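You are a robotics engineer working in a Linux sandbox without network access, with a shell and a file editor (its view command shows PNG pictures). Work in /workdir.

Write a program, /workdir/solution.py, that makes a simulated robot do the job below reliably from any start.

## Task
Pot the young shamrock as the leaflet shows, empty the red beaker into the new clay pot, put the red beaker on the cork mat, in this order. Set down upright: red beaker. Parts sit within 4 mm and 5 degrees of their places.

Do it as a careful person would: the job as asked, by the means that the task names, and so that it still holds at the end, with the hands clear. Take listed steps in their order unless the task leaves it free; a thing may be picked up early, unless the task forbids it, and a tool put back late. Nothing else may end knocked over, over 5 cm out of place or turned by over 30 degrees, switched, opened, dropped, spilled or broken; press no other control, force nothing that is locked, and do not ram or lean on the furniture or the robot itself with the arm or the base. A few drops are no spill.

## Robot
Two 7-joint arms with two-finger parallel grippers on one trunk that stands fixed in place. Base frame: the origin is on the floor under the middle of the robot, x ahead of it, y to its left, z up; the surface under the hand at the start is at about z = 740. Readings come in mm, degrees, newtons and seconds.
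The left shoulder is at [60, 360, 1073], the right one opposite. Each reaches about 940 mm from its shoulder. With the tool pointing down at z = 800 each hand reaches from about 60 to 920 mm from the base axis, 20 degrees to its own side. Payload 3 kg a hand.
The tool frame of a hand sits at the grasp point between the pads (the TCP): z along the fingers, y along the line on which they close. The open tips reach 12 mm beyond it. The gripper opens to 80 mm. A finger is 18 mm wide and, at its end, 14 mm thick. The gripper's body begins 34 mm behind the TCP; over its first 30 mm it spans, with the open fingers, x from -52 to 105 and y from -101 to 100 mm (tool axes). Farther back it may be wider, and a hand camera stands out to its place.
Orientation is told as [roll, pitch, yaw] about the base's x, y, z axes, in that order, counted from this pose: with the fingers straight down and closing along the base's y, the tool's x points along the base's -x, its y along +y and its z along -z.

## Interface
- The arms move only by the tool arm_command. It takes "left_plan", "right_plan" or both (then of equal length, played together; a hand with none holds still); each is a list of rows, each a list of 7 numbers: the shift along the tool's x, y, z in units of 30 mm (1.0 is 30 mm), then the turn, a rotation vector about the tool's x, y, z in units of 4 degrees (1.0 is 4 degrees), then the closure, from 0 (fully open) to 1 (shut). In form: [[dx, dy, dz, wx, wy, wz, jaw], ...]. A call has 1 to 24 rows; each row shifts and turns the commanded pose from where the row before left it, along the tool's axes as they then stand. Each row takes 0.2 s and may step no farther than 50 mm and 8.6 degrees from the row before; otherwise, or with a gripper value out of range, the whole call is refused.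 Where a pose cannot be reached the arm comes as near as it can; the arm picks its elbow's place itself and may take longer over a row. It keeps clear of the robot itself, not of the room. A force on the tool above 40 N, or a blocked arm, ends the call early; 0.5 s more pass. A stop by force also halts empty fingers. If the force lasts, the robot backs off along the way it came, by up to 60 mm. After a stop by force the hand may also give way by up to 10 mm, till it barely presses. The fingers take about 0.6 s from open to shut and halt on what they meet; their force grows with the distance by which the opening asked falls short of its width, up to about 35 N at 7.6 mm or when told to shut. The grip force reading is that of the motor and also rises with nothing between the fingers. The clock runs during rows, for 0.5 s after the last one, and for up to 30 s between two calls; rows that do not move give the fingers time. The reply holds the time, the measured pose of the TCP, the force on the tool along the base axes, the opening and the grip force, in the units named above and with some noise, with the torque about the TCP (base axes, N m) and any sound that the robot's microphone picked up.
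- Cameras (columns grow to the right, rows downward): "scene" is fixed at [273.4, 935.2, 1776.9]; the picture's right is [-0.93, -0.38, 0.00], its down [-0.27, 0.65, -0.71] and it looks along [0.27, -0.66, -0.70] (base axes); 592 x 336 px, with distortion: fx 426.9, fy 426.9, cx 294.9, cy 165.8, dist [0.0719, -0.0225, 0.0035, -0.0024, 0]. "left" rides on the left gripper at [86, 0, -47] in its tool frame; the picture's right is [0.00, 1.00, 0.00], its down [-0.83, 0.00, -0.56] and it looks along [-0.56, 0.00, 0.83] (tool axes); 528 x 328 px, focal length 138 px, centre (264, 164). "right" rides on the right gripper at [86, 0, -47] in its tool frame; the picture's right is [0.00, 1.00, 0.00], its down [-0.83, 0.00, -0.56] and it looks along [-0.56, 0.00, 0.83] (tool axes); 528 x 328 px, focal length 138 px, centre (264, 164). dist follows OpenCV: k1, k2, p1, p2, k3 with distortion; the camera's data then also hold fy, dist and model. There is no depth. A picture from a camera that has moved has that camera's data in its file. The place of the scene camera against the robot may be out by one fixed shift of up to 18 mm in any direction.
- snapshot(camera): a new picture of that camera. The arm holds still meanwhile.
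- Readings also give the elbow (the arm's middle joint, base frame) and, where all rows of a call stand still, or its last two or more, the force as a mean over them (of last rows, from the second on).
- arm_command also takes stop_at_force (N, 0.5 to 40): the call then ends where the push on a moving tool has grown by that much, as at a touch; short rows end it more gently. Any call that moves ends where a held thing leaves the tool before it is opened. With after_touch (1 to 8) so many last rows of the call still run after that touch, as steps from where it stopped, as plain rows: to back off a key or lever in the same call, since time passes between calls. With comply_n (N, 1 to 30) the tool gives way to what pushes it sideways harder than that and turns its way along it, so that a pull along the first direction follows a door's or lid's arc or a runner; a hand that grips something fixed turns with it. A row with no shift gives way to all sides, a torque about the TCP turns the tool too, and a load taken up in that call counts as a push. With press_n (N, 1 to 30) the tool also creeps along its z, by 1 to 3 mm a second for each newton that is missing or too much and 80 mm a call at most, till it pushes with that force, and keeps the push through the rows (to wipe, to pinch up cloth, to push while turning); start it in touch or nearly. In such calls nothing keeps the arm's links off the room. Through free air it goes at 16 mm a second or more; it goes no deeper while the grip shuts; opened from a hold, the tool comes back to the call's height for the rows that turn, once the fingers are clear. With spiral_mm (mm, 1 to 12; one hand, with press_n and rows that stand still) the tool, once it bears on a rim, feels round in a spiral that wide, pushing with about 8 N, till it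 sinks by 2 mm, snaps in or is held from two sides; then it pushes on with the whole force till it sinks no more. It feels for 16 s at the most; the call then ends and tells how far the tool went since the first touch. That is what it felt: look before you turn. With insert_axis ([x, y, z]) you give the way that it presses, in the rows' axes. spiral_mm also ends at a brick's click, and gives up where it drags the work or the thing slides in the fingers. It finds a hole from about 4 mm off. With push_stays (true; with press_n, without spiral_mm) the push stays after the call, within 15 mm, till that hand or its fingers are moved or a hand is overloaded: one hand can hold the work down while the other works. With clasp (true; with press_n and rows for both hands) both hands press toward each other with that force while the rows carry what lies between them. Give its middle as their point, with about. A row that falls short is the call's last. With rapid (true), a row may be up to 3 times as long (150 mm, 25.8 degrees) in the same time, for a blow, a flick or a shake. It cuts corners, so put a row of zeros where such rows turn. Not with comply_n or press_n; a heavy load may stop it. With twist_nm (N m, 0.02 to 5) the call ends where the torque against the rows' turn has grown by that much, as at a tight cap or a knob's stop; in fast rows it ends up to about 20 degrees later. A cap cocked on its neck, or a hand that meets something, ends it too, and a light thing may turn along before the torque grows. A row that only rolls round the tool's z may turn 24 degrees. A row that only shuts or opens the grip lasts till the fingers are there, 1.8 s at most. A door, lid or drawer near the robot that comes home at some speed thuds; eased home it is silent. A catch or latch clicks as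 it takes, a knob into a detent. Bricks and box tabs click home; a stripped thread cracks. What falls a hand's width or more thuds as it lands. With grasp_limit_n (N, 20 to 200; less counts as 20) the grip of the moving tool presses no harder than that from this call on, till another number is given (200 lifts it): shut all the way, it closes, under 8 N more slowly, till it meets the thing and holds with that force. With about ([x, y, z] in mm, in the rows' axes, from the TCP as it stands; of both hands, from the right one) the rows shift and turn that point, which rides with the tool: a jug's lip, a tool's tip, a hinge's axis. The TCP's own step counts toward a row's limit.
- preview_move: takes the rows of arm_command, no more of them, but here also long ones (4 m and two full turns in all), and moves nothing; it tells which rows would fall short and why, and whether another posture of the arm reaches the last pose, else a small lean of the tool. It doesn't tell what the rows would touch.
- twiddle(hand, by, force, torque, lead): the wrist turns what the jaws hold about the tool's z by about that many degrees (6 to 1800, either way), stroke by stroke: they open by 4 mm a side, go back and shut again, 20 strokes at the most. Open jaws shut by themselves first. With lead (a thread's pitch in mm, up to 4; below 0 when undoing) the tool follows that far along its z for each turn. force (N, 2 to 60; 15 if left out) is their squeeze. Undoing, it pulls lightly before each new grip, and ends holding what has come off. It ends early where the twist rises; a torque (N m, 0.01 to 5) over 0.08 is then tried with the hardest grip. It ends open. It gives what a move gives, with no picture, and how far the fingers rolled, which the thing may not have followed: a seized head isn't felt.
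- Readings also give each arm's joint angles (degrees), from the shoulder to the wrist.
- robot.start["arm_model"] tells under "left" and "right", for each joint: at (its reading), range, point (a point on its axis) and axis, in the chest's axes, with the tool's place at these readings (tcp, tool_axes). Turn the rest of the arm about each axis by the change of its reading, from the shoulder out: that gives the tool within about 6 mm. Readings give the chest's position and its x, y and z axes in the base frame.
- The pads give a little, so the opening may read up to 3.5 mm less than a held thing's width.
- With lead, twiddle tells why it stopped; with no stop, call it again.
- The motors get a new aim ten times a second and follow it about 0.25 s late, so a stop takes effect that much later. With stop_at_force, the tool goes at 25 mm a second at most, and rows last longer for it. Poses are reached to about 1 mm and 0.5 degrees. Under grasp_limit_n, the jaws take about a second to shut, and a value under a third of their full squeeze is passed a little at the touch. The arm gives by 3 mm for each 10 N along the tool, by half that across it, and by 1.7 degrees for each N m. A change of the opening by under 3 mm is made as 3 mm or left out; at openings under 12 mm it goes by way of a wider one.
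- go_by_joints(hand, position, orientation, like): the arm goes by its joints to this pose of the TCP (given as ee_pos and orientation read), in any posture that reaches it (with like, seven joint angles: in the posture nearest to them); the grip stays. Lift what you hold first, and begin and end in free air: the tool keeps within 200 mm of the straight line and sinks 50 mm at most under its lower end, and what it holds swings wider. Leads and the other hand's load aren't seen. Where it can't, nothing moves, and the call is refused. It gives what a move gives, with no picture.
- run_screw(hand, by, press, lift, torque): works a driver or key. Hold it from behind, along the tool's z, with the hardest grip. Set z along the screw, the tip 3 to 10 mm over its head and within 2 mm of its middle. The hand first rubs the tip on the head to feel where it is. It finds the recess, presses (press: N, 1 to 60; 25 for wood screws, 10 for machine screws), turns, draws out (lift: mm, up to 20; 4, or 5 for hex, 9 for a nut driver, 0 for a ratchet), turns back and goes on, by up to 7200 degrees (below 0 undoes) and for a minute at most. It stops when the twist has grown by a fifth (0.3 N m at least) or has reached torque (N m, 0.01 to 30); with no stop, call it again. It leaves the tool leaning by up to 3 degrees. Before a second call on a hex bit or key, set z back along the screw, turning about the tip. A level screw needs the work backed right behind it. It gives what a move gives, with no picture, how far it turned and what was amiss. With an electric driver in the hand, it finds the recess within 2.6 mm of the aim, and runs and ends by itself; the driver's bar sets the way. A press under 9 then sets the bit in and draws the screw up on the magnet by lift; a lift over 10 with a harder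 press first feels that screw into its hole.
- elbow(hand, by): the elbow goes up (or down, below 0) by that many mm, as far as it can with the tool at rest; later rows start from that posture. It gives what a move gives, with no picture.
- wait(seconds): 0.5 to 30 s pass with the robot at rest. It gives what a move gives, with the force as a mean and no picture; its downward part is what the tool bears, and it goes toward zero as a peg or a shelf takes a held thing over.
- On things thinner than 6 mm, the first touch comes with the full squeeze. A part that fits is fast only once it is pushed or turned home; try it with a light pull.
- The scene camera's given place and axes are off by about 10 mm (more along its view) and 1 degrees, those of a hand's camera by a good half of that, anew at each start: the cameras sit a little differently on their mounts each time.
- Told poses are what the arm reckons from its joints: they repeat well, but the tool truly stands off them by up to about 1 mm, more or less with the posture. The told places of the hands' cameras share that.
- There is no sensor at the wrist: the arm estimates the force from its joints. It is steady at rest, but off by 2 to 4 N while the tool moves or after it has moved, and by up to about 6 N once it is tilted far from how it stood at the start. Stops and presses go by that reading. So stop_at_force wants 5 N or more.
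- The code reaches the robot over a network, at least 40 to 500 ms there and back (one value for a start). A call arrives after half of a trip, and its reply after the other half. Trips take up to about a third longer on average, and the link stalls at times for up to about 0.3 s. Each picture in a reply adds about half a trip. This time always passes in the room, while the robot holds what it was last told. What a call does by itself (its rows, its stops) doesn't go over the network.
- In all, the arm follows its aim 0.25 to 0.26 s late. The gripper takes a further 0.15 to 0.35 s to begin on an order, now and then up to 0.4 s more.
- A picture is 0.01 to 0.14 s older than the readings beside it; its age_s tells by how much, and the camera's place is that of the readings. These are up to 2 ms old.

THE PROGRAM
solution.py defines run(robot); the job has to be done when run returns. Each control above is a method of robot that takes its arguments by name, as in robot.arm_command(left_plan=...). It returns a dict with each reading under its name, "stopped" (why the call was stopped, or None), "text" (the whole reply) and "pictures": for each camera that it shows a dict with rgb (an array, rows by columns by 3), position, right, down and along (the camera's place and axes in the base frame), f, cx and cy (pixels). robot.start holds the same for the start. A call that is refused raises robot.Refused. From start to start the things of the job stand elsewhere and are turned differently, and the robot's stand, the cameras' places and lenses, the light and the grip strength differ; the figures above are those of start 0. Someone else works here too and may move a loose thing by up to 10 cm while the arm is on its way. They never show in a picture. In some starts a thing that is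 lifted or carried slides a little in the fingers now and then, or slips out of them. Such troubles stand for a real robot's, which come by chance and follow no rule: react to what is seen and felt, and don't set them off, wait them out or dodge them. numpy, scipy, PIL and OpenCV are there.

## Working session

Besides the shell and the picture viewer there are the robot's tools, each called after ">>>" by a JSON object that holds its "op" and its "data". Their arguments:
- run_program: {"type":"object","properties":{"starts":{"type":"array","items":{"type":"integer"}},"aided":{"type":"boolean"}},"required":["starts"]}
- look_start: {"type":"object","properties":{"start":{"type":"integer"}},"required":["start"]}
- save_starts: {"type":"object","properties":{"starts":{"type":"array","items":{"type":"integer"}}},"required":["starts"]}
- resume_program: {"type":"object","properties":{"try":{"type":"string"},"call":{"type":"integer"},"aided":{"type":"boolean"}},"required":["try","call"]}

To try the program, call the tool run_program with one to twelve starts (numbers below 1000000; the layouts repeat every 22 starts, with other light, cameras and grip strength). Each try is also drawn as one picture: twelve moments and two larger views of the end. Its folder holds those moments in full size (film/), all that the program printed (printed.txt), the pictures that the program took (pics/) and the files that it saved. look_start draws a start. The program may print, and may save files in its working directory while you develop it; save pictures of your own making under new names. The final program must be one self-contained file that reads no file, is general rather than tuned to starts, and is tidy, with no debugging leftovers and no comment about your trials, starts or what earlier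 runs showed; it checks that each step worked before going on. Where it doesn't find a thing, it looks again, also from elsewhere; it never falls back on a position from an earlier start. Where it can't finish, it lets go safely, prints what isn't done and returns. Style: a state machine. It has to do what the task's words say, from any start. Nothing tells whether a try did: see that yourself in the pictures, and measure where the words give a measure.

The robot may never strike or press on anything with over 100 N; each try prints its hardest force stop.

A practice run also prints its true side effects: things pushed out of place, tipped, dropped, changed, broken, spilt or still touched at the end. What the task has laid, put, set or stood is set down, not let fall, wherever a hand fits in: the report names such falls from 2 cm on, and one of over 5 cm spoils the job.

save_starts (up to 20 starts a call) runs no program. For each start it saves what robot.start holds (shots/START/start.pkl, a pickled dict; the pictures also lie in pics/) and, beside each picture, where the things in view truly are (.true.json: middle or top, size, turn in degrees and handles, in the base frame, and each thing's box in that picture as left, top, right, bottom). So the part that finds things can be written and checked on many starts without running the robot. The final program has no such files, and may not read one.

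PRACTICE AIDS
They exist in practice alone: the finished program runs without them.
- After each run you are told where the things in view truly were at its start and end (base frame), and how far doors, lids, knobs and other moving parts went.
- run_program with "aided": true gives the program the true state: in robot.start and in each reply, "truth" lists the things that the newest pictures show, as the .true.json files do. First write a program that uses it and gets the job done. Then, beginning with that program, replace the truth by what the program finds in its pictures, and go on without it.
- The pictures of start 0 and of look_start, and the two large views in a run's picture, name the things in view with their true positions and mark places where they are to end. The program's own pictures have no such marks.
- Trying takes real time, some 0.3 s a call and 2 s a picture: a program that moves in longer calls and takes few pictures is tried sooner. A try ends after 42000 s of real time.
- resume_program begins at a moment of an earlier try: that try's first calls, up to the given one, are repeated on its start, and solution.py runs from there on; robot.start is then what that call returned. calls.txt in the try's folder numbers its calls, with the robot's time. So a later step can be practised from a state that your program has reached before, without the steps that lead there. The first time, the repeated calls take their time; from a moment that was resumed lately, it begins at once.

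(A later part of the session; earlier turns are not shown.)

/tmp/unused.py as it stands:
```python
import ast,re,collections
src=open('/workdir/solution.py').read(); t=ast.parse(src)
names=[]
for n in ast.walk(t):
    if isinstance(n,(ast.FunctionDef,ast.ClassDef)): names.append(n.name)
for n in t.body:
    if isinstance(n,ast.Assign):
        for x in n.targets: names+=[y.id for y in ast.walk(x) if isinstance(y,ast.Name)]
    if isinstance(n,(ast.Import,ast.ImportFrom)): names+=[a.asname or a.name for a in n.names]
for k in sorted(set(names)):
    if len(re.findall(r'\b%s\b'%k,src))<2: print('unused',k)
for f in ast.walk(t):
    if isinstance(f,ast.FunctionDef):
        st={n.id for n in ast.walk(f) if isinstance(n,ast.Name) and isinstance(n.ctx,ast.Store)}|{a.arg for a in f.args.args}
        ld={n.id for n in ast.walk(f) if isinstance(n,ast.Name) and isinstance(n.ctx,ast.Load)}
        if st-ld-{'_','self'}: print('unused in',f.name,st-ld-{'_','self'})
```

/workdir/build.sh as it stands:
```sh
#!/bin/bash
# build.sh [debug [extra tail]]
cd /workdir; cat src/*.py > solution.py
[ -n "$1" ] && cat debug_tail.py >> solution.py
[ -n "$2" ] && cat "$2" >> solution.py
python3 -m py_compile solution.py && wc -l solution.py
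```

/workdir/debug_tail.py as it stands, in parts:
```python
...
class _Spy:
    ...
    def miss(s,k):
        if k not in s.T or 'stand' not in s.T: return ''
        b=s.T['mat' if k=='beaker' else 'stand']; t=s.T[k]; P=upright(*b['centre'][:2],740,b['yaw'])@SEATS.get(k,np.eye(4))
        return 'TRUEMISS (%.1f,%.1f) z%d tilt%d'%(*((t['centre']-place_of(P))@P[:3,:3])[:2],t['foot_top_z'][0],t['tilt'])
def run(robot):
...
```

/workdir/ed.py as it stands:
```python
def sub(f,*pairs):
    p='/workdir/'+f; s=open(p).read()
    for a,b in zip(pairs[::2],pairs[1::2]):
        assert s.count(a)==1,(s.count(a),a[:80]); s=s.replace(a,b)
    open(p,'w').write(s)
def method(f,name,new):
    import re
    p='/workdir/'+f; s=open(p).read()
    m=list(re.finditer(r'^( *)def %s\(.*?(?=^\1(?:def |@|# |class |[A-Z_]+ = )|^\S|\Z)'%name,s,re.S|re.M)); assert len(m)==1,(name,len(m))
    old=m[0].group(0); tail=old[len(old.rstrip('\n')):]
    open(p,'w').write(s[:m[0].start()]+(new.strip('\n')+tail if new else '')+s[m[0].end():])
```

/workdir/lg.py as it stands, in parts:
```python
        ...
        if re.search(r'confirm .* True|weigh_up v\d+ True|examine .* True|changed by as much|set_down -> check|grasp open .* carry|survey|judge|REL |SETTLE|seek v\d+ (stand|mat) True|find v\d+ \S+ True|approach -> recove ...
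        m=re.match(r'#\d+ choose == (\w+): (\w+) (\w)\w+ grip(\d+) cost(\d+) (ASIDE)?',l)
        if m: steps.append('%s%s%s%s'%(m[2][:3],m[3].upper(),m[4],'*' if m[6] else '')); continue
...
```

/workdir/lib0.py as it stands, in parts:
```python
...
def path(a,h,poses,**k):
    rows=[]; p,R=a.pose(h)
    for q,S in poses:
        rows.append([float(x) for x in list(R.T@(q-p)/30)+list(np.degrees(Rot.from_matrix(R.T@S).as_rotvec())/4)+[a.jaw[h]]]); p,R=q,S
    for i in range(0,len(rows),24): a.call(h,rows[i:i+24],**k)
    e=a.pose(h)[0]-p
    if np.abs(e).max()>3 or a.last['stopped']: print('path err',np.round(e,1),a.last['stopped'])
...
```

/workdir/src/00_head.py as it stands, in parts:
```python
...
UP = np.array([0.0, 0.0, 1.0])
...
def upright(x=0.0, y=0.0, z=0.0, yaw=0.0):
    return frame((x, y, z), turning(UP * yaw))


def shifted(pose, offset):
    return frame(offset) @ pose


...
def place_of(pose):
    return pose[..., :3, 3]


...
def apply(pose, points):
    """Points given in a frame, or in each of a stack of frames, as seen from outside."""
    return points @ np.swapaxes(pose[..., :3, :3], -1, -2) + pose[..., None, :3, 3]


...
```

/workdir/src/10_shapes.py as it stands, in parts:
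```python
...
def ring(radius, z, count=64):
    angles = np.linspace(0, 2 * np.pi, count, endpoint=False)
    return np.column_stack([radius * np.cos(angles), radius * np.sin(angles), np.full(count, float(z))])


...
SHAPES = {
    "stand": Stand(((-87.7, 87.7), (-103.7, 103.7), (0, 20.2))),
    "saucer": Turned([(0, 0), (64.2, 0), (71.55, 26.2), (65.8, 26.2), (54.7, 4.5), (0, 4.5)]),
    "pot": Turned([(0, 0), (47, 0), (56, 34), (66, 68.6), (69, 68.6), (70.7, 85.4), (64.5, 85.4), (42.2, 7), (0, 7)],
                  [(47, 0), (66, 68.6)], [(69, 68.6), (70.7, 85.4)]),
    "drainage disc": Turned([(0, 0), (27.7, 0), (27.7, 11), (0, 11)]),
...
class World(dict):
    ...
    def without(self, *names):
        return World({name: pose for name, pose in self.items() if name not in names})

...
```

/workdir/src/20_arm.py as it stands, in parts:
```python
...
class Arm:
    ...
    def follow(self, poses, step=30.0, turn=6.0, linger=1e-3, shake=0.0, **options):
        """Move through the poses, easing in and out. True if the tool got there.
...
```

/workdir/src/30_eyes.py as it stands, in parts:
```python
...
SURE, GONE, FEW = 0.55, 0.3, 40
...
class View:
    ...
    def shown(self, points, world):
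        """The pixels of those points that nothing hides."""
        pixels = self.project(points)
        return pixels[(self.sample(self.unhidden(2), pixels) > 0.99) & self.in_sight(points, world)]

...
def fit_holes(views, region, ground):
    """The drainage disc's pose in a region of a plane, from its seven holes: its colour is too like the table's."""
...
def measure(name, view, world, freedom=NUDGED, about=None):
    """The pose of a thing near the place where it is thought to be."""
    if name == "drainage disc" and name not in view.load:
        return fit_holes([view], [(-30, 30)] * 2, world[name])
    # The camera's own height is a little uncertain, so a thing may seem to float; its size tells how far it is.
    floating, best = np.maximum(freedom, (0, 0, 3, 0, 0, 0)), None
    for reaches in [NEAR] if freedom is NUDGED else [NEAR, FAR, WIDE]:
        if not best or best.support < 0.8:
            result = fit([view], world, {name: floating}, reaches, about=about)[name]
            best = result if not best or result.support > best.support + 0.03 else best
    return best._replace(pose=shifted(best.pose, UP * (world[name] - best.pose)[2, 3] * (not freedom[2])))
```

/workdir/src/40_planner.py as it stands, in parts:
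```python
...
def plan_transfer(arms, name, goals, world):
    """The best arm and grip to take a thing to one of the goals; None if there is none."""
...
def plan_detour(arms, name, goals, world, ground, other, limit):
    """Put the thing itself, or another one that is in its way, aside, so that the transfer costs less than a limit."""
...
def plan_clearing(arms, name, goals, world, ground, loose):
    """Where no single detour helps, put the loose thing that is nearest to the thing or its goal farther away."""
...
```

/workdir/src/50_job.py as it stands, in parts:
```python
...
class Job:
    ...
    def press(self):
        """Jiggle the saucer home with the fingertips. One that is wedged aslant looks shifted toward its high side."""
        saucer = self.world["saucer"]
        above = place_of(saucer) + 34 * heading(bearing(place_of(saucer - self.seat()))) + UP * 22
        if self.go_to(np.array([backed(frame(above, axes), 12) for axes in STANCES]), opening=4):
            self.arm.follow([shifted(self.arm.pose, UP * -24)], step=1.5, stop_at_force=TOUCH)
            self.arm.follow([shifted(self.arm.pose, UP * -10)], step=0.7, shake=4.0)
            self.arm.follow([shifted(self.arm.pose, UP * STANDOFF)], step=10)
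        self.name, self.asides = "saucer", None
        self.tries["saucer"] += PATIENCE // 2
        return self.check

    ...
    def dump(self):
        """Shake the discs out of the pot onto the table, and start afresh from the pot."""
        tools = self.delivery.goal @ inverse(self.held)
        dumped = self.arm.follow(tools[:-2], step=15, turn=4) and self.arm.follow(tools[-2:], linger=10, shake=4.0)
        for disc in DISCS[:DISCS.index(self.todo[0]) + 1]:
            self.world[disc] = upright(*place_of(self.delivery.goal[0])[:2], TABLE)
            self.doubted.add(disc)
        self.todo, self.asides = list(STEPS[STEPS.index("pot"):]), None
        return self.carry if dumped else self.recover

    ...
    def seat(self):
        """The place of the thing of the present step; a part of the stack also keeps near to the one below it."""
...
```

```bash
cd /workdir && cat src/40_planner.py
```

```text
# ------------------------------------------------------------------------------------------------------- grips

# A way to take a thing: the tool's pose in the thing's frame, and how much it is disliked.
Grip = namedtuple("Grip", "tool cost")

# How a thing is handled: its grips, the jaws' opening before the grip, on the thing and by stages after it, the
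# squeeze, how far above its seat it may be let go where the hand fits no deeper, and its play in the tool's axes.
# The beaker may cling to one pad, so the jaws close in on it again to nudge it off.
Handling = namedtuple("Handling", "grips gap widths release squeeze drop play")

# The hand does not reach the pot's floor. A disc that falls flat may skid far aside, so it is let go tipped.
TIPPED = 9.0

# How far things move along their x while they are let go: away from a hand at the rim, or toward a low edge.
DRIFTS = {"saucer": -0.7, "pot": -0.5, "drainage disc": -0.3, "coir disc": 1.7}


def wall_grips(point, azimuth, lean, depth, sways=(0,)):
    """One finger on each side of a wall that faces an azimuth; the fingers lean inward and may sway along it."""
    return [Grip(backed(frame(point, leaning(azimuth + 180, lean) @ turning(UP * side) @ turning((0, sway, 0))),
                        abs(sway) / 7 - depth), abs(sway) / 20) for side in (90, -90) for sway in sways]


def disc_grips(height):
    """The more the hand leans in the pot, the farther the disc has to fall; the last leans only serve to fetch it."""
    return [Grip(backed(frame(UP * (height - 4 + max(0, lean - 12) / 7), leaning(0, TIPPED + lean, camera_up)), 10),
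                 abs(lean) / 5) for lean in (0, 7, -7, 14, -14, 19, 25, 31) for camera_up in (False, True)]


def tuft_grip(azimuth, radius, aside, height, skew, lean, cost):
    """A pinch on one tuft of leaves: the root ball is too soft to be gripped."""
    place = radius * heading(azimuth) + aside * heading(azimuth + 90) + UP * height
    return Grip(frame(place, leaning(azimuth + 180 + skew, lean)), cost)


HANDLING = {
    "stand": Handling([grip for azimuth, radius in ((0, 77.7), (90, 77.7), (180, 77.7), (270, 93.6)) for grip in
                       wall_grips(RECESS + radius * heading(azimuth) + UP * 21, azimuth, 0, 0, (0, 20, -20))],
                      68, (17, 56), (66,), 200, 0, (6, 1, 4, 3, 6, 2)),
    "saucer": Handling(wall_grips((68.7, 0, 26.4), 0, 27, 2), 22, (2.5, 9), (18,), 200, 20, (6, 0.7, 4, 5, 8, 2)),
    "pot": Handling(wall_grips((67.5, 0, 86), 0, 7, 5), 34, (4.5, 12), (24,), 200, 0, (6, 1, 4, 8, 8, 2)),
    "drainage disc": Handling(disc_grips(12), 78, (51, 58), (57, 62), 20, 36, (3, 1, 3, 0, 0, 0)),
    "coir disc": Handling(disc_grips(13), 78, (51, 58), (57, 62), 20, 24, (3, 1, 3, 0, 0, 0)),
    "shamrock": Handling([tuft_grip(17, 13, -1.5, 104, -11, 22, 0), tuft_grip(17, 13, -1.5, 104, -11, 29, 0.3),
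                          tuft_grip(165, 12, 2, 110, -4, 23, 2), tuft_grip(165, 12, 2, 110, -4, 29, 2.3),
                          tuft_grip(235, 13.5, 0, 105, -13, 13, 6), tuft_grip(306, 14, -6, 107, -13, 15, 10),
                          tuft_grip(306, 14, -6, 107, -13, 24, 12), tuft_grip(91, 8, 0, 109, -18, 15, 16)],
                         80, (28, 41), (44, 80), 20, 0, (4, 4, 1, 3, 3, 0)),
    "label": Handling([Grip(frame(UP * height, leaning(90, lean)), cost)
                       for lean, height, cost in ((20, 38, 0), (28, 38, 1), (35, 38, 2), (13, 42, 1.5), (7, 47, 3),
                                                  (19, 48, 3), (28, 48, 3), (-19, 48, 3), (-28, 48, 3))],
                      72, (52, 57), (68,), 200, 0, (3, 0.5, 3, 0.5, 6, 1)),
    "beaker": Handling([Grip(backed(frame(UP * 58, leaning(0, 86, True)), 2), 0)],
                       80, (49, 58), (80, 62, 80, 62, 80), 200, 0, (6, 0.5, 2, 1, 8, 1)),
}
DISCS = ("drainage disc", "coir disc")
ROUND = ("saucer", "pot", *DISCS, "beaker")

# The pour: at each tilt of the beaker, how far its lip is from the pot's axis and above the pot's foot, and where it
# is in its sweep along the rim. Soil heaps up steeply, so the lip goes to and fro while most of it flows.
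POUR = np.array([(0, 104, 250, 1), (30, 94, 226, 1), (60, 76, 168, 1), (80, 64, 122, 1), (100, 62, 93, 1),
                 (115, 62, 97, 1), (117.5, 63, 98, 0), (120, 63.5, 100, 1), (122.5, 64, 102, 0), (125, 65, 105, 1),
                 (127.5, 66, 108, 0), (140, 73, 124, 0)])
LEAD_IN = (0, 0.5, 1, 1.5, 2, 3)
LEG = 6
STAGES = np.transpose([np.interp([*LEAD_IN, *4 + np.arange(7 * LEG + 1) / LEG], range(len(POUR)), column)
                       for column in POUR.T])
LIP = np.array([29.0, 0.0, 140.0])

# One heap would reach the rim, so the soil goes to two places. The stages at which the lip is midway in its sweep,
# and at which half of the soil is out.
MIDWAY, HALF = len(LEAD_IN) + 3 * LEG // 2, len(LEAD_IN) + 3 * LEG

# The ways to pour: where the lip ends, seen from the shamrock, on which side the hand is, and how wide the sweep is.
# The best come first: a narrow sweep makes a high heap, and the last crumbs glance off leaves that reach far out.
POURS = sorted(product(range(0, 360, 10), (90, -90, 60, -60), (65, 48, 30)),
               key=lambda pour: FOLIAGE[pour[0] // 10] - pour[2] / 2)

# The tilts of the pot while discs are shaken out of it, and how far its foot is from where they come to lie.
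DUMP = ((0, 0), (25, 50), (50, 90), (75, 120), (85, 130), (100, 160), (100, 210))


def spins(pose, step=15):
    return np.array([pose @ upright(yaw=yaw) for yaw in range(0, 360, step)])


def aspects(name, pose):
    """The poses that a thing may be said to have: a round one has many."""
    return spins(pose, 6 if name in DISCS else 15) if name in ROUND else pose[None]


def placings(name, pose):
    """The goals of setting a thing down. A goal is a sequence of the thing's poses."""
    return (spins(pose) if name in ROUND + ("shamrock",) else pose[None])[:, None]


def seatings(name, pose):
    """The goals of bringing a thing to its seat."""
    tip = frame((-DRIFTS.get(name, 0.0), 0, 0), turning((0, TIPPED * (name in DISCS), 0)))
    return placings(name, pose) @ tip


def nudgings(name, disc, seat):
    """The goals of pushing a disc in the pot to its seat with the label's stem, which gets deeper than a finger."""
    goals = []
    for skew, lean, face in product((0, 15, -15, 30, -30), (28, 24, 32), (0, 180)):
        line = upright(*place_of(disc), bearing(place_of(seat - disc)) - 90 + skew)
        way = place_of(inverse(line) @ seat)[1]
        # The stem's face meets the disc's upper edge 5 mm above the stem's end.
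        touch = frame((0, -SHAPES[name].radius, SHAPES[name].height), turning((-lean, 0, 0))) @ frame((0, -2, -5))
        goals.append([line @ shifted(touch, (0, y, 0)) @ upright(yaw=face) for y in (-1.0, way)])
    return np.array(goals)


def pourings(world, earlier=None):
    """The goals of pouring, well away from an earlier one."""
    def stage(side, sweep, tilt, radius, height, share):
        # The beaker is skewed so that the hand stays off the leaves, and rolled so that the hand need not go so far.
        sense = np.sign(side)
        lip = upright(yaw=sense * sweep * share) @ upright(-radius, 0, height, -13 * sense)
        roll = side + (85 * sense - side) * share * sweep / 100
        return lip @ frame(axes=turning((0, tilt, 0))) @ upright(*-LIP, roll)

    swings = {kind: np.array([stage(*kind, *row) for row in STAGES]) for kind in {pour[1:] for pour in POURS}}
    goals = np.array([upright(*place_of(world["pot"]), yaw_of(world["shamrock"]) + end + 180) @ swings[side, sweep]
                      for end, side, sweep in POURS])
    if earlier is None:
        return goals
    return goals[np.linalg.norm(apply((goals - earlier)[:, MIDWAY], LIP[None])[:, 0], axis=1) > 72]


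# ---------------------------------------------------------------------------------------------------- planning

STANDOFF = 45.0

Transfer = namedtuple("Transfer", "cost arm name start grip joints goals")
Delivery = namedtuple("Delivery", "path goal")


def densified(poses, step=25.0, turn=10.0):
    dense = [poses[0]]
    for first, second in zip(poses, poses[1:]):
        count = int(max(np.divide(apart(first, second), (step, turn)))) + 1
        dense += [blend(first, second, share / count) for share in range(1, count + 1)]
    return np.array(dense)


def aloft(tool):
    """A tool pose, raised until the hand passes over everything on the table."""
    return shifted(tool, UP * max(0.0, TABLE + 350 - 100 * tool[2, 2] ** 2 - tool[2, 3]))


def assess(arm, tools, riders, world, margin):
    """The cost of each sequence of tool poses, infinite if it is out of reach or too tight, and its first posture."""
    count, length = tools.shape[:2]
    costs, joints, gaps = np.full(count, np.inf), np.zeros((count, 7)), np.zeros(count)
    near = np.linalg.norm(place_of(backed(tools, HAND)) - arm.chain.shoulder, axis=-1).max(axis=1) < REACH
    gaps[near] = [world.clearance(sequence, riders).min() for sequence in tools[near]]
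    free = gaps >= margin * arm.caution
    if free.any():
        postures, strain = arm.chain.solve(tools[free].reshape(-1, 4, 4), arm.caution)
        strain[arm.chain.clearance(postures, world) < 6 * arm.caution] = np.inf
        costs[free] = strain.reshape(-1, length).max(axis=1) + 20 / (gaps[free] + 5)
        joints[free] = postures[::length]
    return costs, joints


def passable(arm, joints, tools, world):
    """The last posture on a way through tool poses; None if the arm cannot follow it or would touch something."""
    postures, strain = arm.chain.trace(joints, densified(tools), arm.caution)
    free = np.isfinite(strain) and arm.chain.clearance(postures, world).min() > 5 * arm.caution - 1
    return postures[-1] if free else None


def assess_picks(arm, name, starts, grip, world):
    tools = starts @ grip
    before = backed(tools, STANDOFF)
    keys = np.stack([tools, before, shifted(before, UP * 60), np.array([aloft(tool) for tool in before])], axis=1)
    return assess(arm, keys, gripper_points(HANDLING[name].gap), world.without(name), 2.0)


def assess_goals(arm, name, goals, grip, world):
    """The cost and first posture of each goal, and the goals raised to where the hand fits.

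    Goals of several poses come in the order of their merit.
    """
    handling, world = HANDLING[name], world.without(name)
    riders = gripper_points(handling.release[-1])
    if goals.shape[1] > 1:
        riders = np.vstack([gripper_points(handling.widths[1]), apply(inverse(grip), SHAPES[name].skin)])
        costs, joints = assess(arm, goals[:, ::3] @ grip, riders, world.without(*DISCS), 1.0)
        for k in np.flatnonzero(np.isfinite(costs)):
            costs[k] += np.inf if passable(arm, joints[k], goals[k] @ grip, world) is None else 0.0
        return costs + np.linspace(0, 15, len(goals)), joints, goals
    goals, tight = goals.copy(), np.ones(len(goals), bool)
    # A thing that has slid upward in the jaws may have to drop that much farther.
    slide = max(0.0, min(each.tool[2, 3] for each in handling.grips) - grip[2, 3])
    for _ in range(int(handling.drop + slide) // 2):
        tight[tight] = world.clearance(goals[tight, 0] @ grip, riders, 3.0) < 1.5
        if not tight.any():
            break
        goals[tight, 0, 2, 3] += 2
    tools = goals[:, 0] @ grip
    return (*assess(arm, np.stack([tools, backed(tools, STANDOFF)], axis=1), riders, world, 1.5), goals)


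def carry_path(name, start, end, turn, nod, grip, world):
    """Poses of a thing from start to end: it turns about the vertical, nods on the way and passes low over others."""
    count = int(max(np.linalg.norm(place_of(end - start)[:2]) / 25, abs(turn) / 10, nod / 4)) + 2
    turned = frame(place_of(start), turning(UP * turn) @ start[:3, :3])
    shares = np.linspace(0, 1, count)[:, None]
    track = np.array([blend(turned, end, share) for share in shares])
    nods = np.minimum(1.0, 2 * np.sin(np.pi * shares)) * (0, nod, 0)
    track[:, :3, :3] = turning((shares - 1) * turn * UP) @ track[:, :3, :3] @ turning(nods)
    riders = np.vstack([SHAPES[name].skin, apply(grip, gripper_points(HANDLING[name].widths[1]))])
    track[1:-1, 2, 3] = min(start[2, 3], end[2, 3])
    tight = np.ones(count, bool)
    while tight.any():
        tight[tight] = world.clearance(track[tight], riders) < 22
        track[tight, 2, 3] += 8
    heights = maximum_filter1d(track[:, 2, 3], 5)
    track[:, 2, 3] = np.minimum(np.maximum.accumulate(heights), np.maximum.accumulate(heights[::-1])[::-1])
    return track


def deliver(arm, joints, name, start, goal, grip, world):
    """The way on which an arm takes a held thing from its pose to just above a goal; None if there is none."""
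    world = world.without(name)
    turn = wrapped(yaw_of(goal[0]) - yaw_of(start))
    turns = [turn, turn - 360 * np.sign(turn)][:1 + (abs(turn) > 90)]
    # A level hand gets from pointing left to pointing right only by nodding, which the deep beaker allows.
    for nod, turn in product((0, 60) if name == "beaker" else (0,), turns):
        path = carry_path(name, start, goal[0], turn, nod, grip, world)
        if passable(arm, joints, np.concatenate([[start], path, goal]) @ grip, world) is not None:
            return Delivery(path, goal)
    return None


def posture_change(first, second):
    return np.abs(first - second) @ (0.3, 0.3, 1.0, 0.3, 1.5, 0.5, 0.5)


def plan_delivery(arm, name, start, goals, world):
    """The best way to one of the goals for the thing that an arm holds."""
    grip = inverse(start) @ arm.pose
    costs, joints, goals = assess_goals(arm, name, goals, grip, world)
    costs += posture_change(joints, arm.joints) + np.linalg.norm(place_of(goals[:, 0] - start), axis=1) / 100
    ways = (deliver(arm, arm.joints, name, start, goals[k], grip, world)
            for k in np.argsort(costs)[:12] if np.isfinite(costs[k]))
    return next(filter(None, ways), None)


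def plan_transfer(arms, name, goals, world):
    """The best arm and grip to take a thing to one of the goals; None if there is none."""
    starts, options = aspects(name, world[name]), []
    for arm, grip in product(arms, HANDLING[name].grips):
        pick_costs, picks = assess_picks(arm, name, starts, grip.tool, world)
        if np.isfinite(pick_costs).any():
            goal_costs, places, raised_goals = assess_goals(arm, name, goals, grip.tool, world)
            costs = grip.cost + pick_costs[:, None] + goal_costs + posture_change(picks[:, None], places)
            options += [(Transfer(costs[i, j], arm, name, starts[i], grip.tool, picks[i], goals), raised_goals[j])
                        for i, j in zip(*np.nonzero(np.isfinite(costs)))]
    for transfer, goal in sorted(options, key=lambda option: option[0].cost)[:25]:
        arm, tool = transfer.arm, transfer.start @ transfer.grip
        before = backed(tool, STANDOFF)
        if (passable(arm, transfer.joints, [tool, before, aloft(before)], world.without(name)) is not None
                and deliver(arm, transfer.joints, name, transfer.start, goal, transfer.grip, world)):
            return transfer
    return None


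def free_spots(name, world, ground):
    """Places on the known ground where a thing can be put aside, and the room round it there."""
    spots = raised(grid_of(TABLE_REGION, 20.0), TABLE).reshape(-1, 3)
    spots = spots[[cv2.pointPolygonTest(ground, tuple(spot[:2]), True) > 0.7 * SHAPES[name].radius for spot in spots]]
    room = np.min([world.without(name).distance(spots + UP * z, 180.0, table=False) for z in (3, 80)], axis=0)
    room -= SHAPES[name].radius
    return spots[room > 14], room[room > 14]


def spread_spots(arms, name, world, ground, central):
    """A few free spots, well apart: the roomy and near ones first, and if asked those that both arms reach."""
    spots, room = free_spots(name, world, ground)
    reaches = [np.linalg.norm((spots - arm.chain.shoulder)[:, :2], axis=1) for arm in arms]
    reach = np.max(reaches, axis=0) if central else np.min(reaches, axis=0) + 30
    costs = np.maximum(reach, 730) / 30 + 100 / room + np.linalg.norm(spots - place_of(world[name]), axis=1) / 300
    for _ in range(8):
        if np.isfinite(costs).any():
            spot = spots[costs.argmin()]
            costs[np.linalg.norm(spots - spot, axis=1) < 55] = np.inf
            yield spot


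def pickable(arms, name, world):
    return any(np.isfinite(assess_picks(arm, name, aspects(name, world[name]), grip.tool, world)[0]).any()
               for arm, grip in product(arms, HANDLING[name].grips))


def plan_detour(arms, name, goals, world, ground, other, limit):
    """Put the thing itself, or another one that is in its way, aside, so that the transfer costs less than a limit."""
    if not pickable(arms, other, world):
        return None
    for spot in spread_spots(arms, other, world, ground, other == name):
        options = []
        for yaw in range(0, 360, 60) if other == name == "shamrock" else [0]:
            aside = upright(*spot, yaw)
            second = plan_transfer(arms, name, goals, world.moved(other, aside))
            if second and second.cost < limit:
                any_turn = other in ROUND or other != name
                options.append((second.cost, placings(other, aside) if any_turn else aside[None, None]))
        for _, asides in sorted(options, key=lambda option: option[0]):
            first = plan_transfer(arms, other, asides, world)
            if first:
                return first
    return None


def plan_clearing(arms, name, goals, world, ground, loose):
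    """Where no single detour helps, put the loose thing that is nearest to the thing or its goal farther away."""
    def nearness(place):
        return min(np.linalg.norm((place - place_of(pose))[:2]) for pose in (world[name], goals[0, -1]))

    for other in sorted(set(loose) - {name}, key=lambda other: nearness(place_of(world[other]))):
        for spot in spread_spots(arms, other, world, ground, False):
            if nearness(spot) > max(220.0, nearness(place_of(world[other])) + 50):
                transfer = plan_transfer(arms, other, placings(other, frame(spot)), world)
                if transfer:
                    return transfer
    return None


def plan_step(arms, name, goals, world, ground, loose):
    """The next transfer toward taking a thing to a goal; it may put a loose thing, or this one, aside first."""
    direct = plan_transfer(arms, name, goals, world)
    if direct and direct.cost < 15:
        return direct
    limit = direct.cost - 6 if direct else np.inf
    for other in loose:
        freed = other != name and plan_transfer(arms, name, goals, world.without(other))
        detour = freed and freed.cost < limit and plan_detour(arms, name, goals, world, ground, other, limit)
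        if detour:
            return detour
    relay = name in loose and plan_detour(arms, name, goals, world, ground, name, limit)
    return relay or direct or plan_clearing(arms, name, goals, world, ground, loose)


def assembled(world, stand):
    return World({**world, "stand": stand, **{name: stand @ seat for name, seat in SEATS.items()}})


def workable(arms, world, stand):
    """Whether, with the stand in this pose, a disc can be nudged any way, the label put in and the soil poured."""
    def easy(name, goals, world):
        transfer = plan_transfer(arms, name, goals, world)
        return transfer and transfer.cost < 16

    done = assembled(world, stand).without("beaker").moved("label", world["label"])
    disc, grip = done["drainage disc"], HANDLING["beaker"].grips[0].tool
    return (easy("label", (stand @ SEATS["label"])[None, None], done)
            and all(easy("label", nudgings("drainage disc", shifted(disc, 4 * heading(azimuth)), disc),
                         done.without("shamrock")) for azimuth in range(0, 360, 90))
            and any(np.isfinite(assess_goals(arm, "beaker", pourings(done), grip, assembled(done, stand))[0]).any()
                    for arm in arms))


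def plan_stand(arms, world, ground):
    """The smallest move of the stand that makes it workable; None if there is none."""
    def effort(stand):
        distance, turn = apart(stand, world["stand"])
        reach = min(np.linalg.norm(place_of(stand) - arm.chain.shoulder) for arm in arms)
        return distance / 44 + turn / 26 + 3 * (distance > 45 or turn > 27) + reach / 200

    stands = [shifted(world["stand"], distance * heading(azimuth)) @ upright(yaw=turn)
              for distance in (0, 30, 44, 70, 100, 140) for azimuth in range(0, 360 if distance else 1, 30)
              for turn in (0, 13, -13, 26, -26, 50, -50, 90, -90, 135, -135, 180)]
    skin = SHAPES["stand"].skin
    for stand in sorted(stands, key=effort) if pickable(arms, "stand", world) else ():
        if (min(cv2.pointPolygonTest(ground, tuple(p[:2]), True) for p in apply(stand, skin[::7])) > -15
                and world.without("stand").clearance(stand[None], skin, table=False)[0] > 10
                and workable(arms, world, stand)):
            transfer = plan_transfer(arms, "stand", stand[None, None], world)
            if transfer:
                return transfer
    return None


def plan_dump(arms, world, ground):
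    """The transfer that lays the pot over on a free spot, with the hand on top, and draws it from under the discs."""
    def stage(tilt, shift):
        axes = turning((0, -tilt, 0))
        return frame((shift, 0, 8 - (SHAPES["pot"].skin @ axes[2]).min()), axes)

    swing = np.array([stage(*row) for row in DUMP])
    goals = [pose @ swing for spot in spread_spots(arms, "pot", world, ground, False) for pose in spins(frame(spot))]
    return goals and plan_transfer(arms, "pot", np.array(goals), world)


def plan_pose(arm, tools, opening, world):
    """The easiest of some poses for an empty hand, and its posture; None if none will do."""
    costs, joints = assess(arm, tools[:, None], gripper_points(opening), world, 12.0)
    best = np.argmin(costs + posture_change(joints, arm.joints))
    return (tools[best], joints[best]) if np.isfinite(costs[best]) else None


def plan_peek(arm, name, start, target, side, world):
    """The way to a pose from which the camera of a loaded hand sees the target past one side of the load."""
    grip = inverse(start) @ arm.pose
    goals = []
    for axes in (spins(start) @ grip)[:, :3, :3]:
        eye = target - 380 * unit(axes @ (GAZE + (0, 0.9 * side, 0)) - 0.3 * UP)
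        goals.append([frame(eye - axes @ LENS, axes) @ inverse(grip)])
    return plan_delivery(arm, name, start, np.array(goals), world)
```

```bash
cd /workdir && grep -E "choose|MOVED (stand|label|block|beaker)|SEEN|PRESS" runs/129_start367/log.txt | sed -E 's/^ *[0-9.]+ #//; s/TRUEMISS //; s/choose == //; s/ disc//g' | awk '$1<135||$1>515' | cut -c1-120; python3 show.py cols=3 k=1 129_start367 94: 129_start362 177:pot 178:pot
```

```text
26 saucer: stand right grip21 cost4 ASIDE [787. -98. 740.] (6s cpu)
27    MOVED stand [812.0, -82.0, 750.0] [  2. -60.   0.] yaw 0.0 tilt 0 arm_command tcp [ -44. -173.  164.] -> [-72.  26
33 saucer: saucer right grip1 cost6  (3s cpu)
58 saucer: saucer right grip0 cost7  (2s cpu)
84 SEEN saucer 2.4 seen (-2.3,0.6) (-2.7,0.1) z746 tilt0 yaw -110
84 saucer: PRESS (0s cpu)
96 SEEN saucer 2.2 seen (-2.1,0.6) (-1.7,0.4) z746 tilt0 yaw -110
96 saucer: PRESS (0s cpu)
108 SEEN saucer 1.8 seen (-1.7,0.4) (-1.7,0.4) z746 tilt0 yaw -110
108 pot: pot left grip1 cost3 ASIDE [620. 100. 740.] (1s cpu)
129 pot: pot right grip1 cost3  (0s cpu)
524 SEEN drainage 3.9 seen (3.7,-1.1) (4.0,-0.7) z759 tilt0 yaw -110
524 drainage: shamrock right grip0 cost5 ASIDE [600.  80. 740.] (6s cpu)
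550 SEEN drainage 3.9 seen (3.7,-1.1) (4.0,-0.7) z759 tilt0 yaw -110
550 drainage: shamrock right grip0 cost3 ASIDE [580. 140. 740.] (6s cpu)
571 SEEN drainage 3.9 seen (3.7,-1.1) (4.0,-0.7) z759 tilt0 yaw -110
571 drainage: shamrock right grip0 cost3 ASIDE [580. 200. 740.] (5s cpu)
593 SEEN drainage 3.9 seen (3.7,-1.1) (4.0,-0.7) z759 tilt0 yaw -110
593 drainage: beaker right grip0 cost7 ASIDE [740. 200. 740.] (5s cpu)
632 SEEN drainage 3.9 seen (3.7,-1.1) (4.0,-0.7) z759 tilt0 yaw -110
632 drainage: shamrock left grip2 cost6 ASIDE [740. 320. 740.] (4s cpu)
659 SEEN drainage 3.9 seen (3.7,-1.1) (4.0,-0.7) z759 tilt0 yaw -110
  File "solution.py", line 1953, in choose
    wrap('choose',lambda r:'== %s: PRESS'%job.todo[0] if nm(r)=='press' else r and '== %s: %s %s grip%d cost%.0f %s'%(jo
```

View /workdir/tmp/a.png

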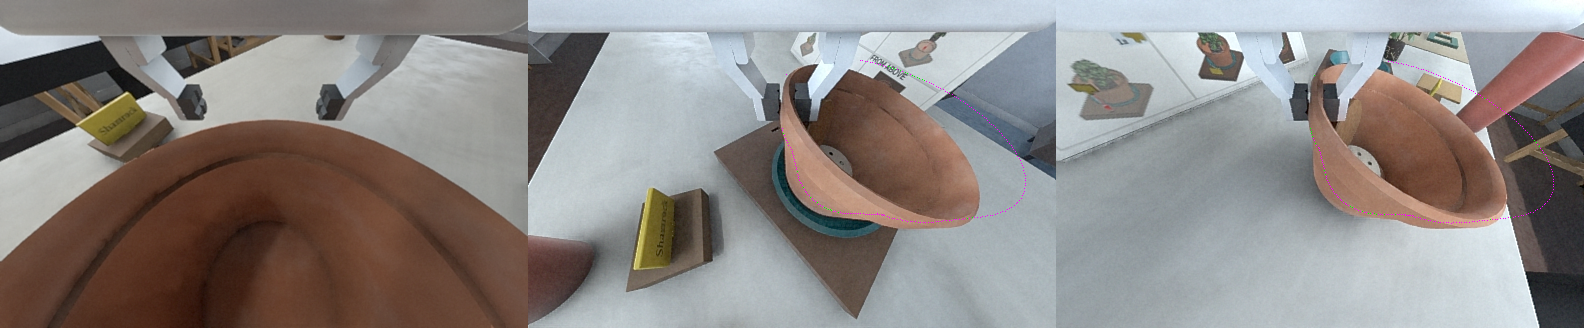

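```bash
cd /workdir && for d in runs/129_start*; do stat -c '%y %n' $d/v001.pkl $d/film.png | cut -c12-19,36-; done; cat > /tmp/e3.py <<'E'
import sys; sys.path.insert(0,'/workdir')
from ed import *
sub('src/30_eyes.py',
'''        return fit_holes([view], [(-30, 30)] * 2, world[name])
''','''        holes = view.shown(apply(world[name], ring(18, SHAPES[name].height, FEW + 4)), world.without(name))
        return fit_holes([view], [(-30, 30)] * 2, world[name])._replace(count=len(holes))
''')
sub('src/50_job.py',
'''        saucer = self.world["saucer"]
        above''','''        saucer = self.world["saucer"] = upright(*place_of(self.world["saucer"])[:2], self.seat()[2, 3])
        above''',
'''        dumped = self.arm.follow(tools[:-2], step=15, turn=4) and self.arm.follow(tools[-2:], linger=10, shake=4.0)
''','''        dumped = (self.arm.follow(tools[:-2], step=15, turn=4) and self.arm.follow(tools[-2:], linger=10, shake=4.0)
                  and self.arm.follow(shifted(tools[::-1], UP * 60), step=15, turn=4))
''')
sub('src/40_planner.py',
'''    return relay or direct or plan_clearing(arms, name, goals, world, ground, loose)
''','''    return relay or direct or plan_clearing(arms, name, goals, world, ground, loose)
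''')
sub('debug_tail.py',"""else r and '== %s: %s %s grip""","""else '== NO TRANSFER' if not job.transfer else r and '== %s: %s %s grip""")
E
python3 /tmp/e3.py; cat /tmp/pl.py | head -40; cat /tmp/wk.py; cat src/20_arm.py | sed -n '95,183p'
```

```text
05:06:51 runs/129_start345/v001.pkl
00:00:00 runs/129_start345/film.png
05:06:49 runs/129_start350/v001.pkl
00:00:00 runs/129_start350/film.png
05:06:50 runs/129_start356/v001.pkl
00:00:00 runs/129_start356/film.png
05:06:51 runs/129_start360/v001.pkl
00:00:00 runs/129_start360/film.png
05:06:50 runs/129_start362/v001.pkl
00:00:00 runs/129_start362/film.png
05:06:51 runs/129_start367/v001.pkl
00:00:00 runs/129_start367/film.png
import glob,sys,time,os; sys.path.insert(0,'/workdir')
for m in sorted(glob.glob('/workdir/src/*.py')): exec(open(m).read())
from tools import *
tilt_of=lambda p:np.degrees(np.arccos(np.clip(p[2,2],-1,1)))
KEY={'drain':'drainage disc','coir':'coir disc','plant':'shamrock'}
def layout(n):
    W=World()
    for k,t in truth(n).items():
        if k in NAMES:
            k=KEY.get(NAMES[k],NAMES[k]); P=upright(t['centre'][0],t['centre'][1],t['foot_top_z'][0],t['yaw'])
            W[k]=P@frame((0,-96.5,0)) if k=='leaflet' else P
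    W['block']=shifted(W['label'],-7*UP)
    return W
import pickle
for f in surveys():
    n=int(f.split('start')[1].split('/')[0])%22
EXTRA={}
if os.path.exists('/workdir/tmp/extra.pkl'): EXTRA=pickle.load(open('/workdir/tmp/extra.pkl','rb'))
else:
    for f in surveys():
        n=int(f.split('start')[1].split('/')[0])%22; T=true_of(pickle.load(open(f,'rb')))
        EXTRA[n]={k:T[k] for k in ('mat','leaflet') if k in T}
    pickle.dump(EXTRA,open('/workdir/tmp/extra.pkl','wb'))
def full(n):
    W=layout(n)
    for k,t in EXTRA.get(n,{}).items():
        P=upright(t['centre'][0],t['centre'][1],740,t['yaw']); W[k]=P@frame((0,-96.5,0)) if k=='leaflet' else P
    W.setdefault('leaflet',upright(max(925,max(p[0,3]+SHAPES[k].radius*.8 for k,p in W.items() if abs(p[1,3])<250)+20),0,740,-90))
    if 'mat' not in W:
        for y in range(-380,-600,-10):
            if W.distance(np.array([[620,y,750.]]),200,table=False)[0]>90: break
        W['mat']=upright(620,y,740,0)
    return W
def arms_of(n):
    rd=start(n); return [Arm(None,s,rd) for s in ('left','right')]
def ground_of(W): return cv2.convexHull(np.vstack([apply(p,SHAPES[k].skin) for k,p in W.items()])[:,:2].astype(np.float32))
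exec(open('/tmp/pl.py').read())
for n in range(22):
    W=full(n); arms=arms_of(n); print(n,int(bool(workable(arms,W,W['stand']))),end=' | ',flush=True)
        postures, joints = [], joints[None]
        for pose in poses:
            joints, reached = self.converge(joints, pose, 7)
            if not reached[0]:
                return None, np.inf
            postures.append(joints[0])
        postures = np.array(postures)
        return postures, self.strain(postures, caution).max()


class Arm:
    """One arm with its gripper. Both arms share one dict that holds the newest readings."""

    def __init__(self, robot, side, readings):
        self.robot, self.side, self.readings = robot, side, readings
        self.chain = Chain(readings["arm_model"][side], readings["chest position"], readings["chest axes"])
        self.outward = np.sign(self.chain.shoulder[1])
        self.closure, self.slipped = 0.0, False

    def read(self, name):
        return self.readings[self.side + "_" + name]

    @property
    def pose(self):
        axes = Rotation.from_euler("xyz", self.read("orientation"), degrees=True).as_matrix() @ POINTING_DOWN
        return frame(self.read("ee_pos"), axes)

    @property
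    def joints(self):
        return np.radians(self.read("joint angles"))

    @property
    def opening(self):
        return self.read("opening")

    @property
    def caution(self):
        """The share of its margins that a plan keeps: with a thing already in hand, a tighter way will do."""
        return 0.3 if self.closure == 1 else 1.0

    def command(self, rows, **options):
        self.readings.update(self.robot.arm_command(**{self.side + "_plan": rows}, **options))
        self.slipped |= "left the tool" in str(self.readings["stopped"])

    def follow(self, poses, step=30.0, turn=6.0, linger=1e-3, shake=0.0, **options):
        """Move through the poses, easing in and out. True if the tool got there.

        A row goes at most a step and a turn, and each leg lingers for at least so many rows. The tool may shake to
        and fro along its x on the way.
        """
        track = [self.pose] + list(poses)
        efforts = [max(*np.divide(apart(a, b), (step, turn)), linger) for a, b in zip(track, track[1:])]
        marks = np.concatenate([[0.0], np.cumsum(efforts)])
        calls = int(np.ceil(marks[-1] / 22))
        count = int(np.ceil(marks[-1] / calls + 1.6))
        pace = np.minimum(1.0, np.minimum(np.arange(1, count + 1), np.arange(count, 0, -1)) / 2.5)
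        for call in range(calls):
            rows, last = [], self.pose
            for row, mark in enumerate((call + np.cumsum(pace) / pace.sum()) * marks[-1] / calls, 1):
                leg = min(np.searchsorted(marks, mark), len(efforts)) - 1
                pose = blend(track[leg], track[leg + 1], (mark - marks[leg]) / efforts[leg])
                pose = pose @ frame((shake * (-1) ** row * (row < count), 0.0, 0.0))
                shift = last[:3, :3].T @ (place_of(pose) - place_of(last))
                rows.append([*(shift / 30).tolist(), *(turn_between(last, pose) / 4).tolist(), self.closure])
                last = pose
            self.command(rows, **options)
            distance, angle = apart(self.pose, last)
            if self.readings["stopped"] or distance > 5 or angle > 3:
                return False
        return True

    def swing(self, pose, joints):
        """Go by the joints to a pose, in the posture nearest to the given one. True if the tool got there."""
        angles = Rotation.from_matrix(pose[:3, :3] @ POINTING_DOWN).as_euler("xyz", degrees=True)
        try:
            self.readings.update(self.robot.go_by_joints(hand=self.side, position=place_of(pose).tolist(),
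                                                         orientation=angles.tolist(),
                                                         like=np.degrees(joints).tolist()))
        except self.robot.Refused:
            return False
        distance, angle = apart(self.pose, pose)
        return distance < 8 and angle < 4

    def set_jaws(self, opening, **options):
        self.closure = float(np.clip(1 - opening / 80, 0.0, 1.0))
        self.command([[0.0] * 6 + [self.closure]], **options)
        self.slipped = False
```

```bash
cd /workdir && for d in runs/129_start*; do stat -c '%y %n' $d/log.txt $(ls $d/v*.pkl | tail -1) | cut -c12-19,36-; done; uptime; ps aux --sort=-%cpu | head -4 | cut -c1-150
```

```text
05:25:37 runs/129_start345/log.txt
05:25:31 runs/129_start345/v202.pkl
05:25:16 runs/129_start350/log.txt
05:25:12 runs/129_start350/v183.pkl
05:17:59 runs/129_start356/log.txt
05:17:57 runs/129_start356/v141.pkl
05:17:19 runs/129_start360/log.txt
05:17:17 runs/129_start360/v125.pkl
05:23:26 runs/129_start362/log.txt
05:22:43 runs/129_start362/v178.pkl
05:24:33 runs/129_start367/log.txt
05:24:28 runs/129_start367/v192.pkl
 08:39:02 up 1 day, 12:32,  0 users,  load average: 0.10, 0.04, 0.01
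USER       PID %CPU %MEM    VSZ   RSS TTY      STAT START   TIME COMMAND
root         1  0.2  0.3  69108 15592 ?        S<Ll  2026   5:44 /process_api --firecracker-init --addr 0.0.0.0:2024 --max-ws-buffer-size 32768 --bloc
root     27894  0.0  0.0      0     0 ?        I    08:38   0:00 [kdamond.0]
```

```bash
cd /workdir && cat > /tmp/e4.py <<'E'
import sys; sys.path.insert(0,'/workdir')
from ed import *
sub('src/40_planner.py',
'''    relay = name in loose and plan_detour(arms, name, goals, world, ground, name, limit)
    return relay or direct or plan_clearing(arms, name, goals, world, ground, loose)
''','''    transfer = name in loose and plan_detour(arms, name, goals, world, ground, name, limit) or direct
    hopeful = not transfer and (name in loose or plan_transfer(arms, name, goals, world.without(*loose)))
    return plan_clearing(arms, name, goals, world, ground, loose) if hopeful else transfer
''')
E
python3 /tmp/e4.py; ./build.sh; python3 -c "import solution"; python3 /tmp/unused.py; awk 'length>120' solution.py
```

```text
1807 solution.py
unused in search {'score'}
```

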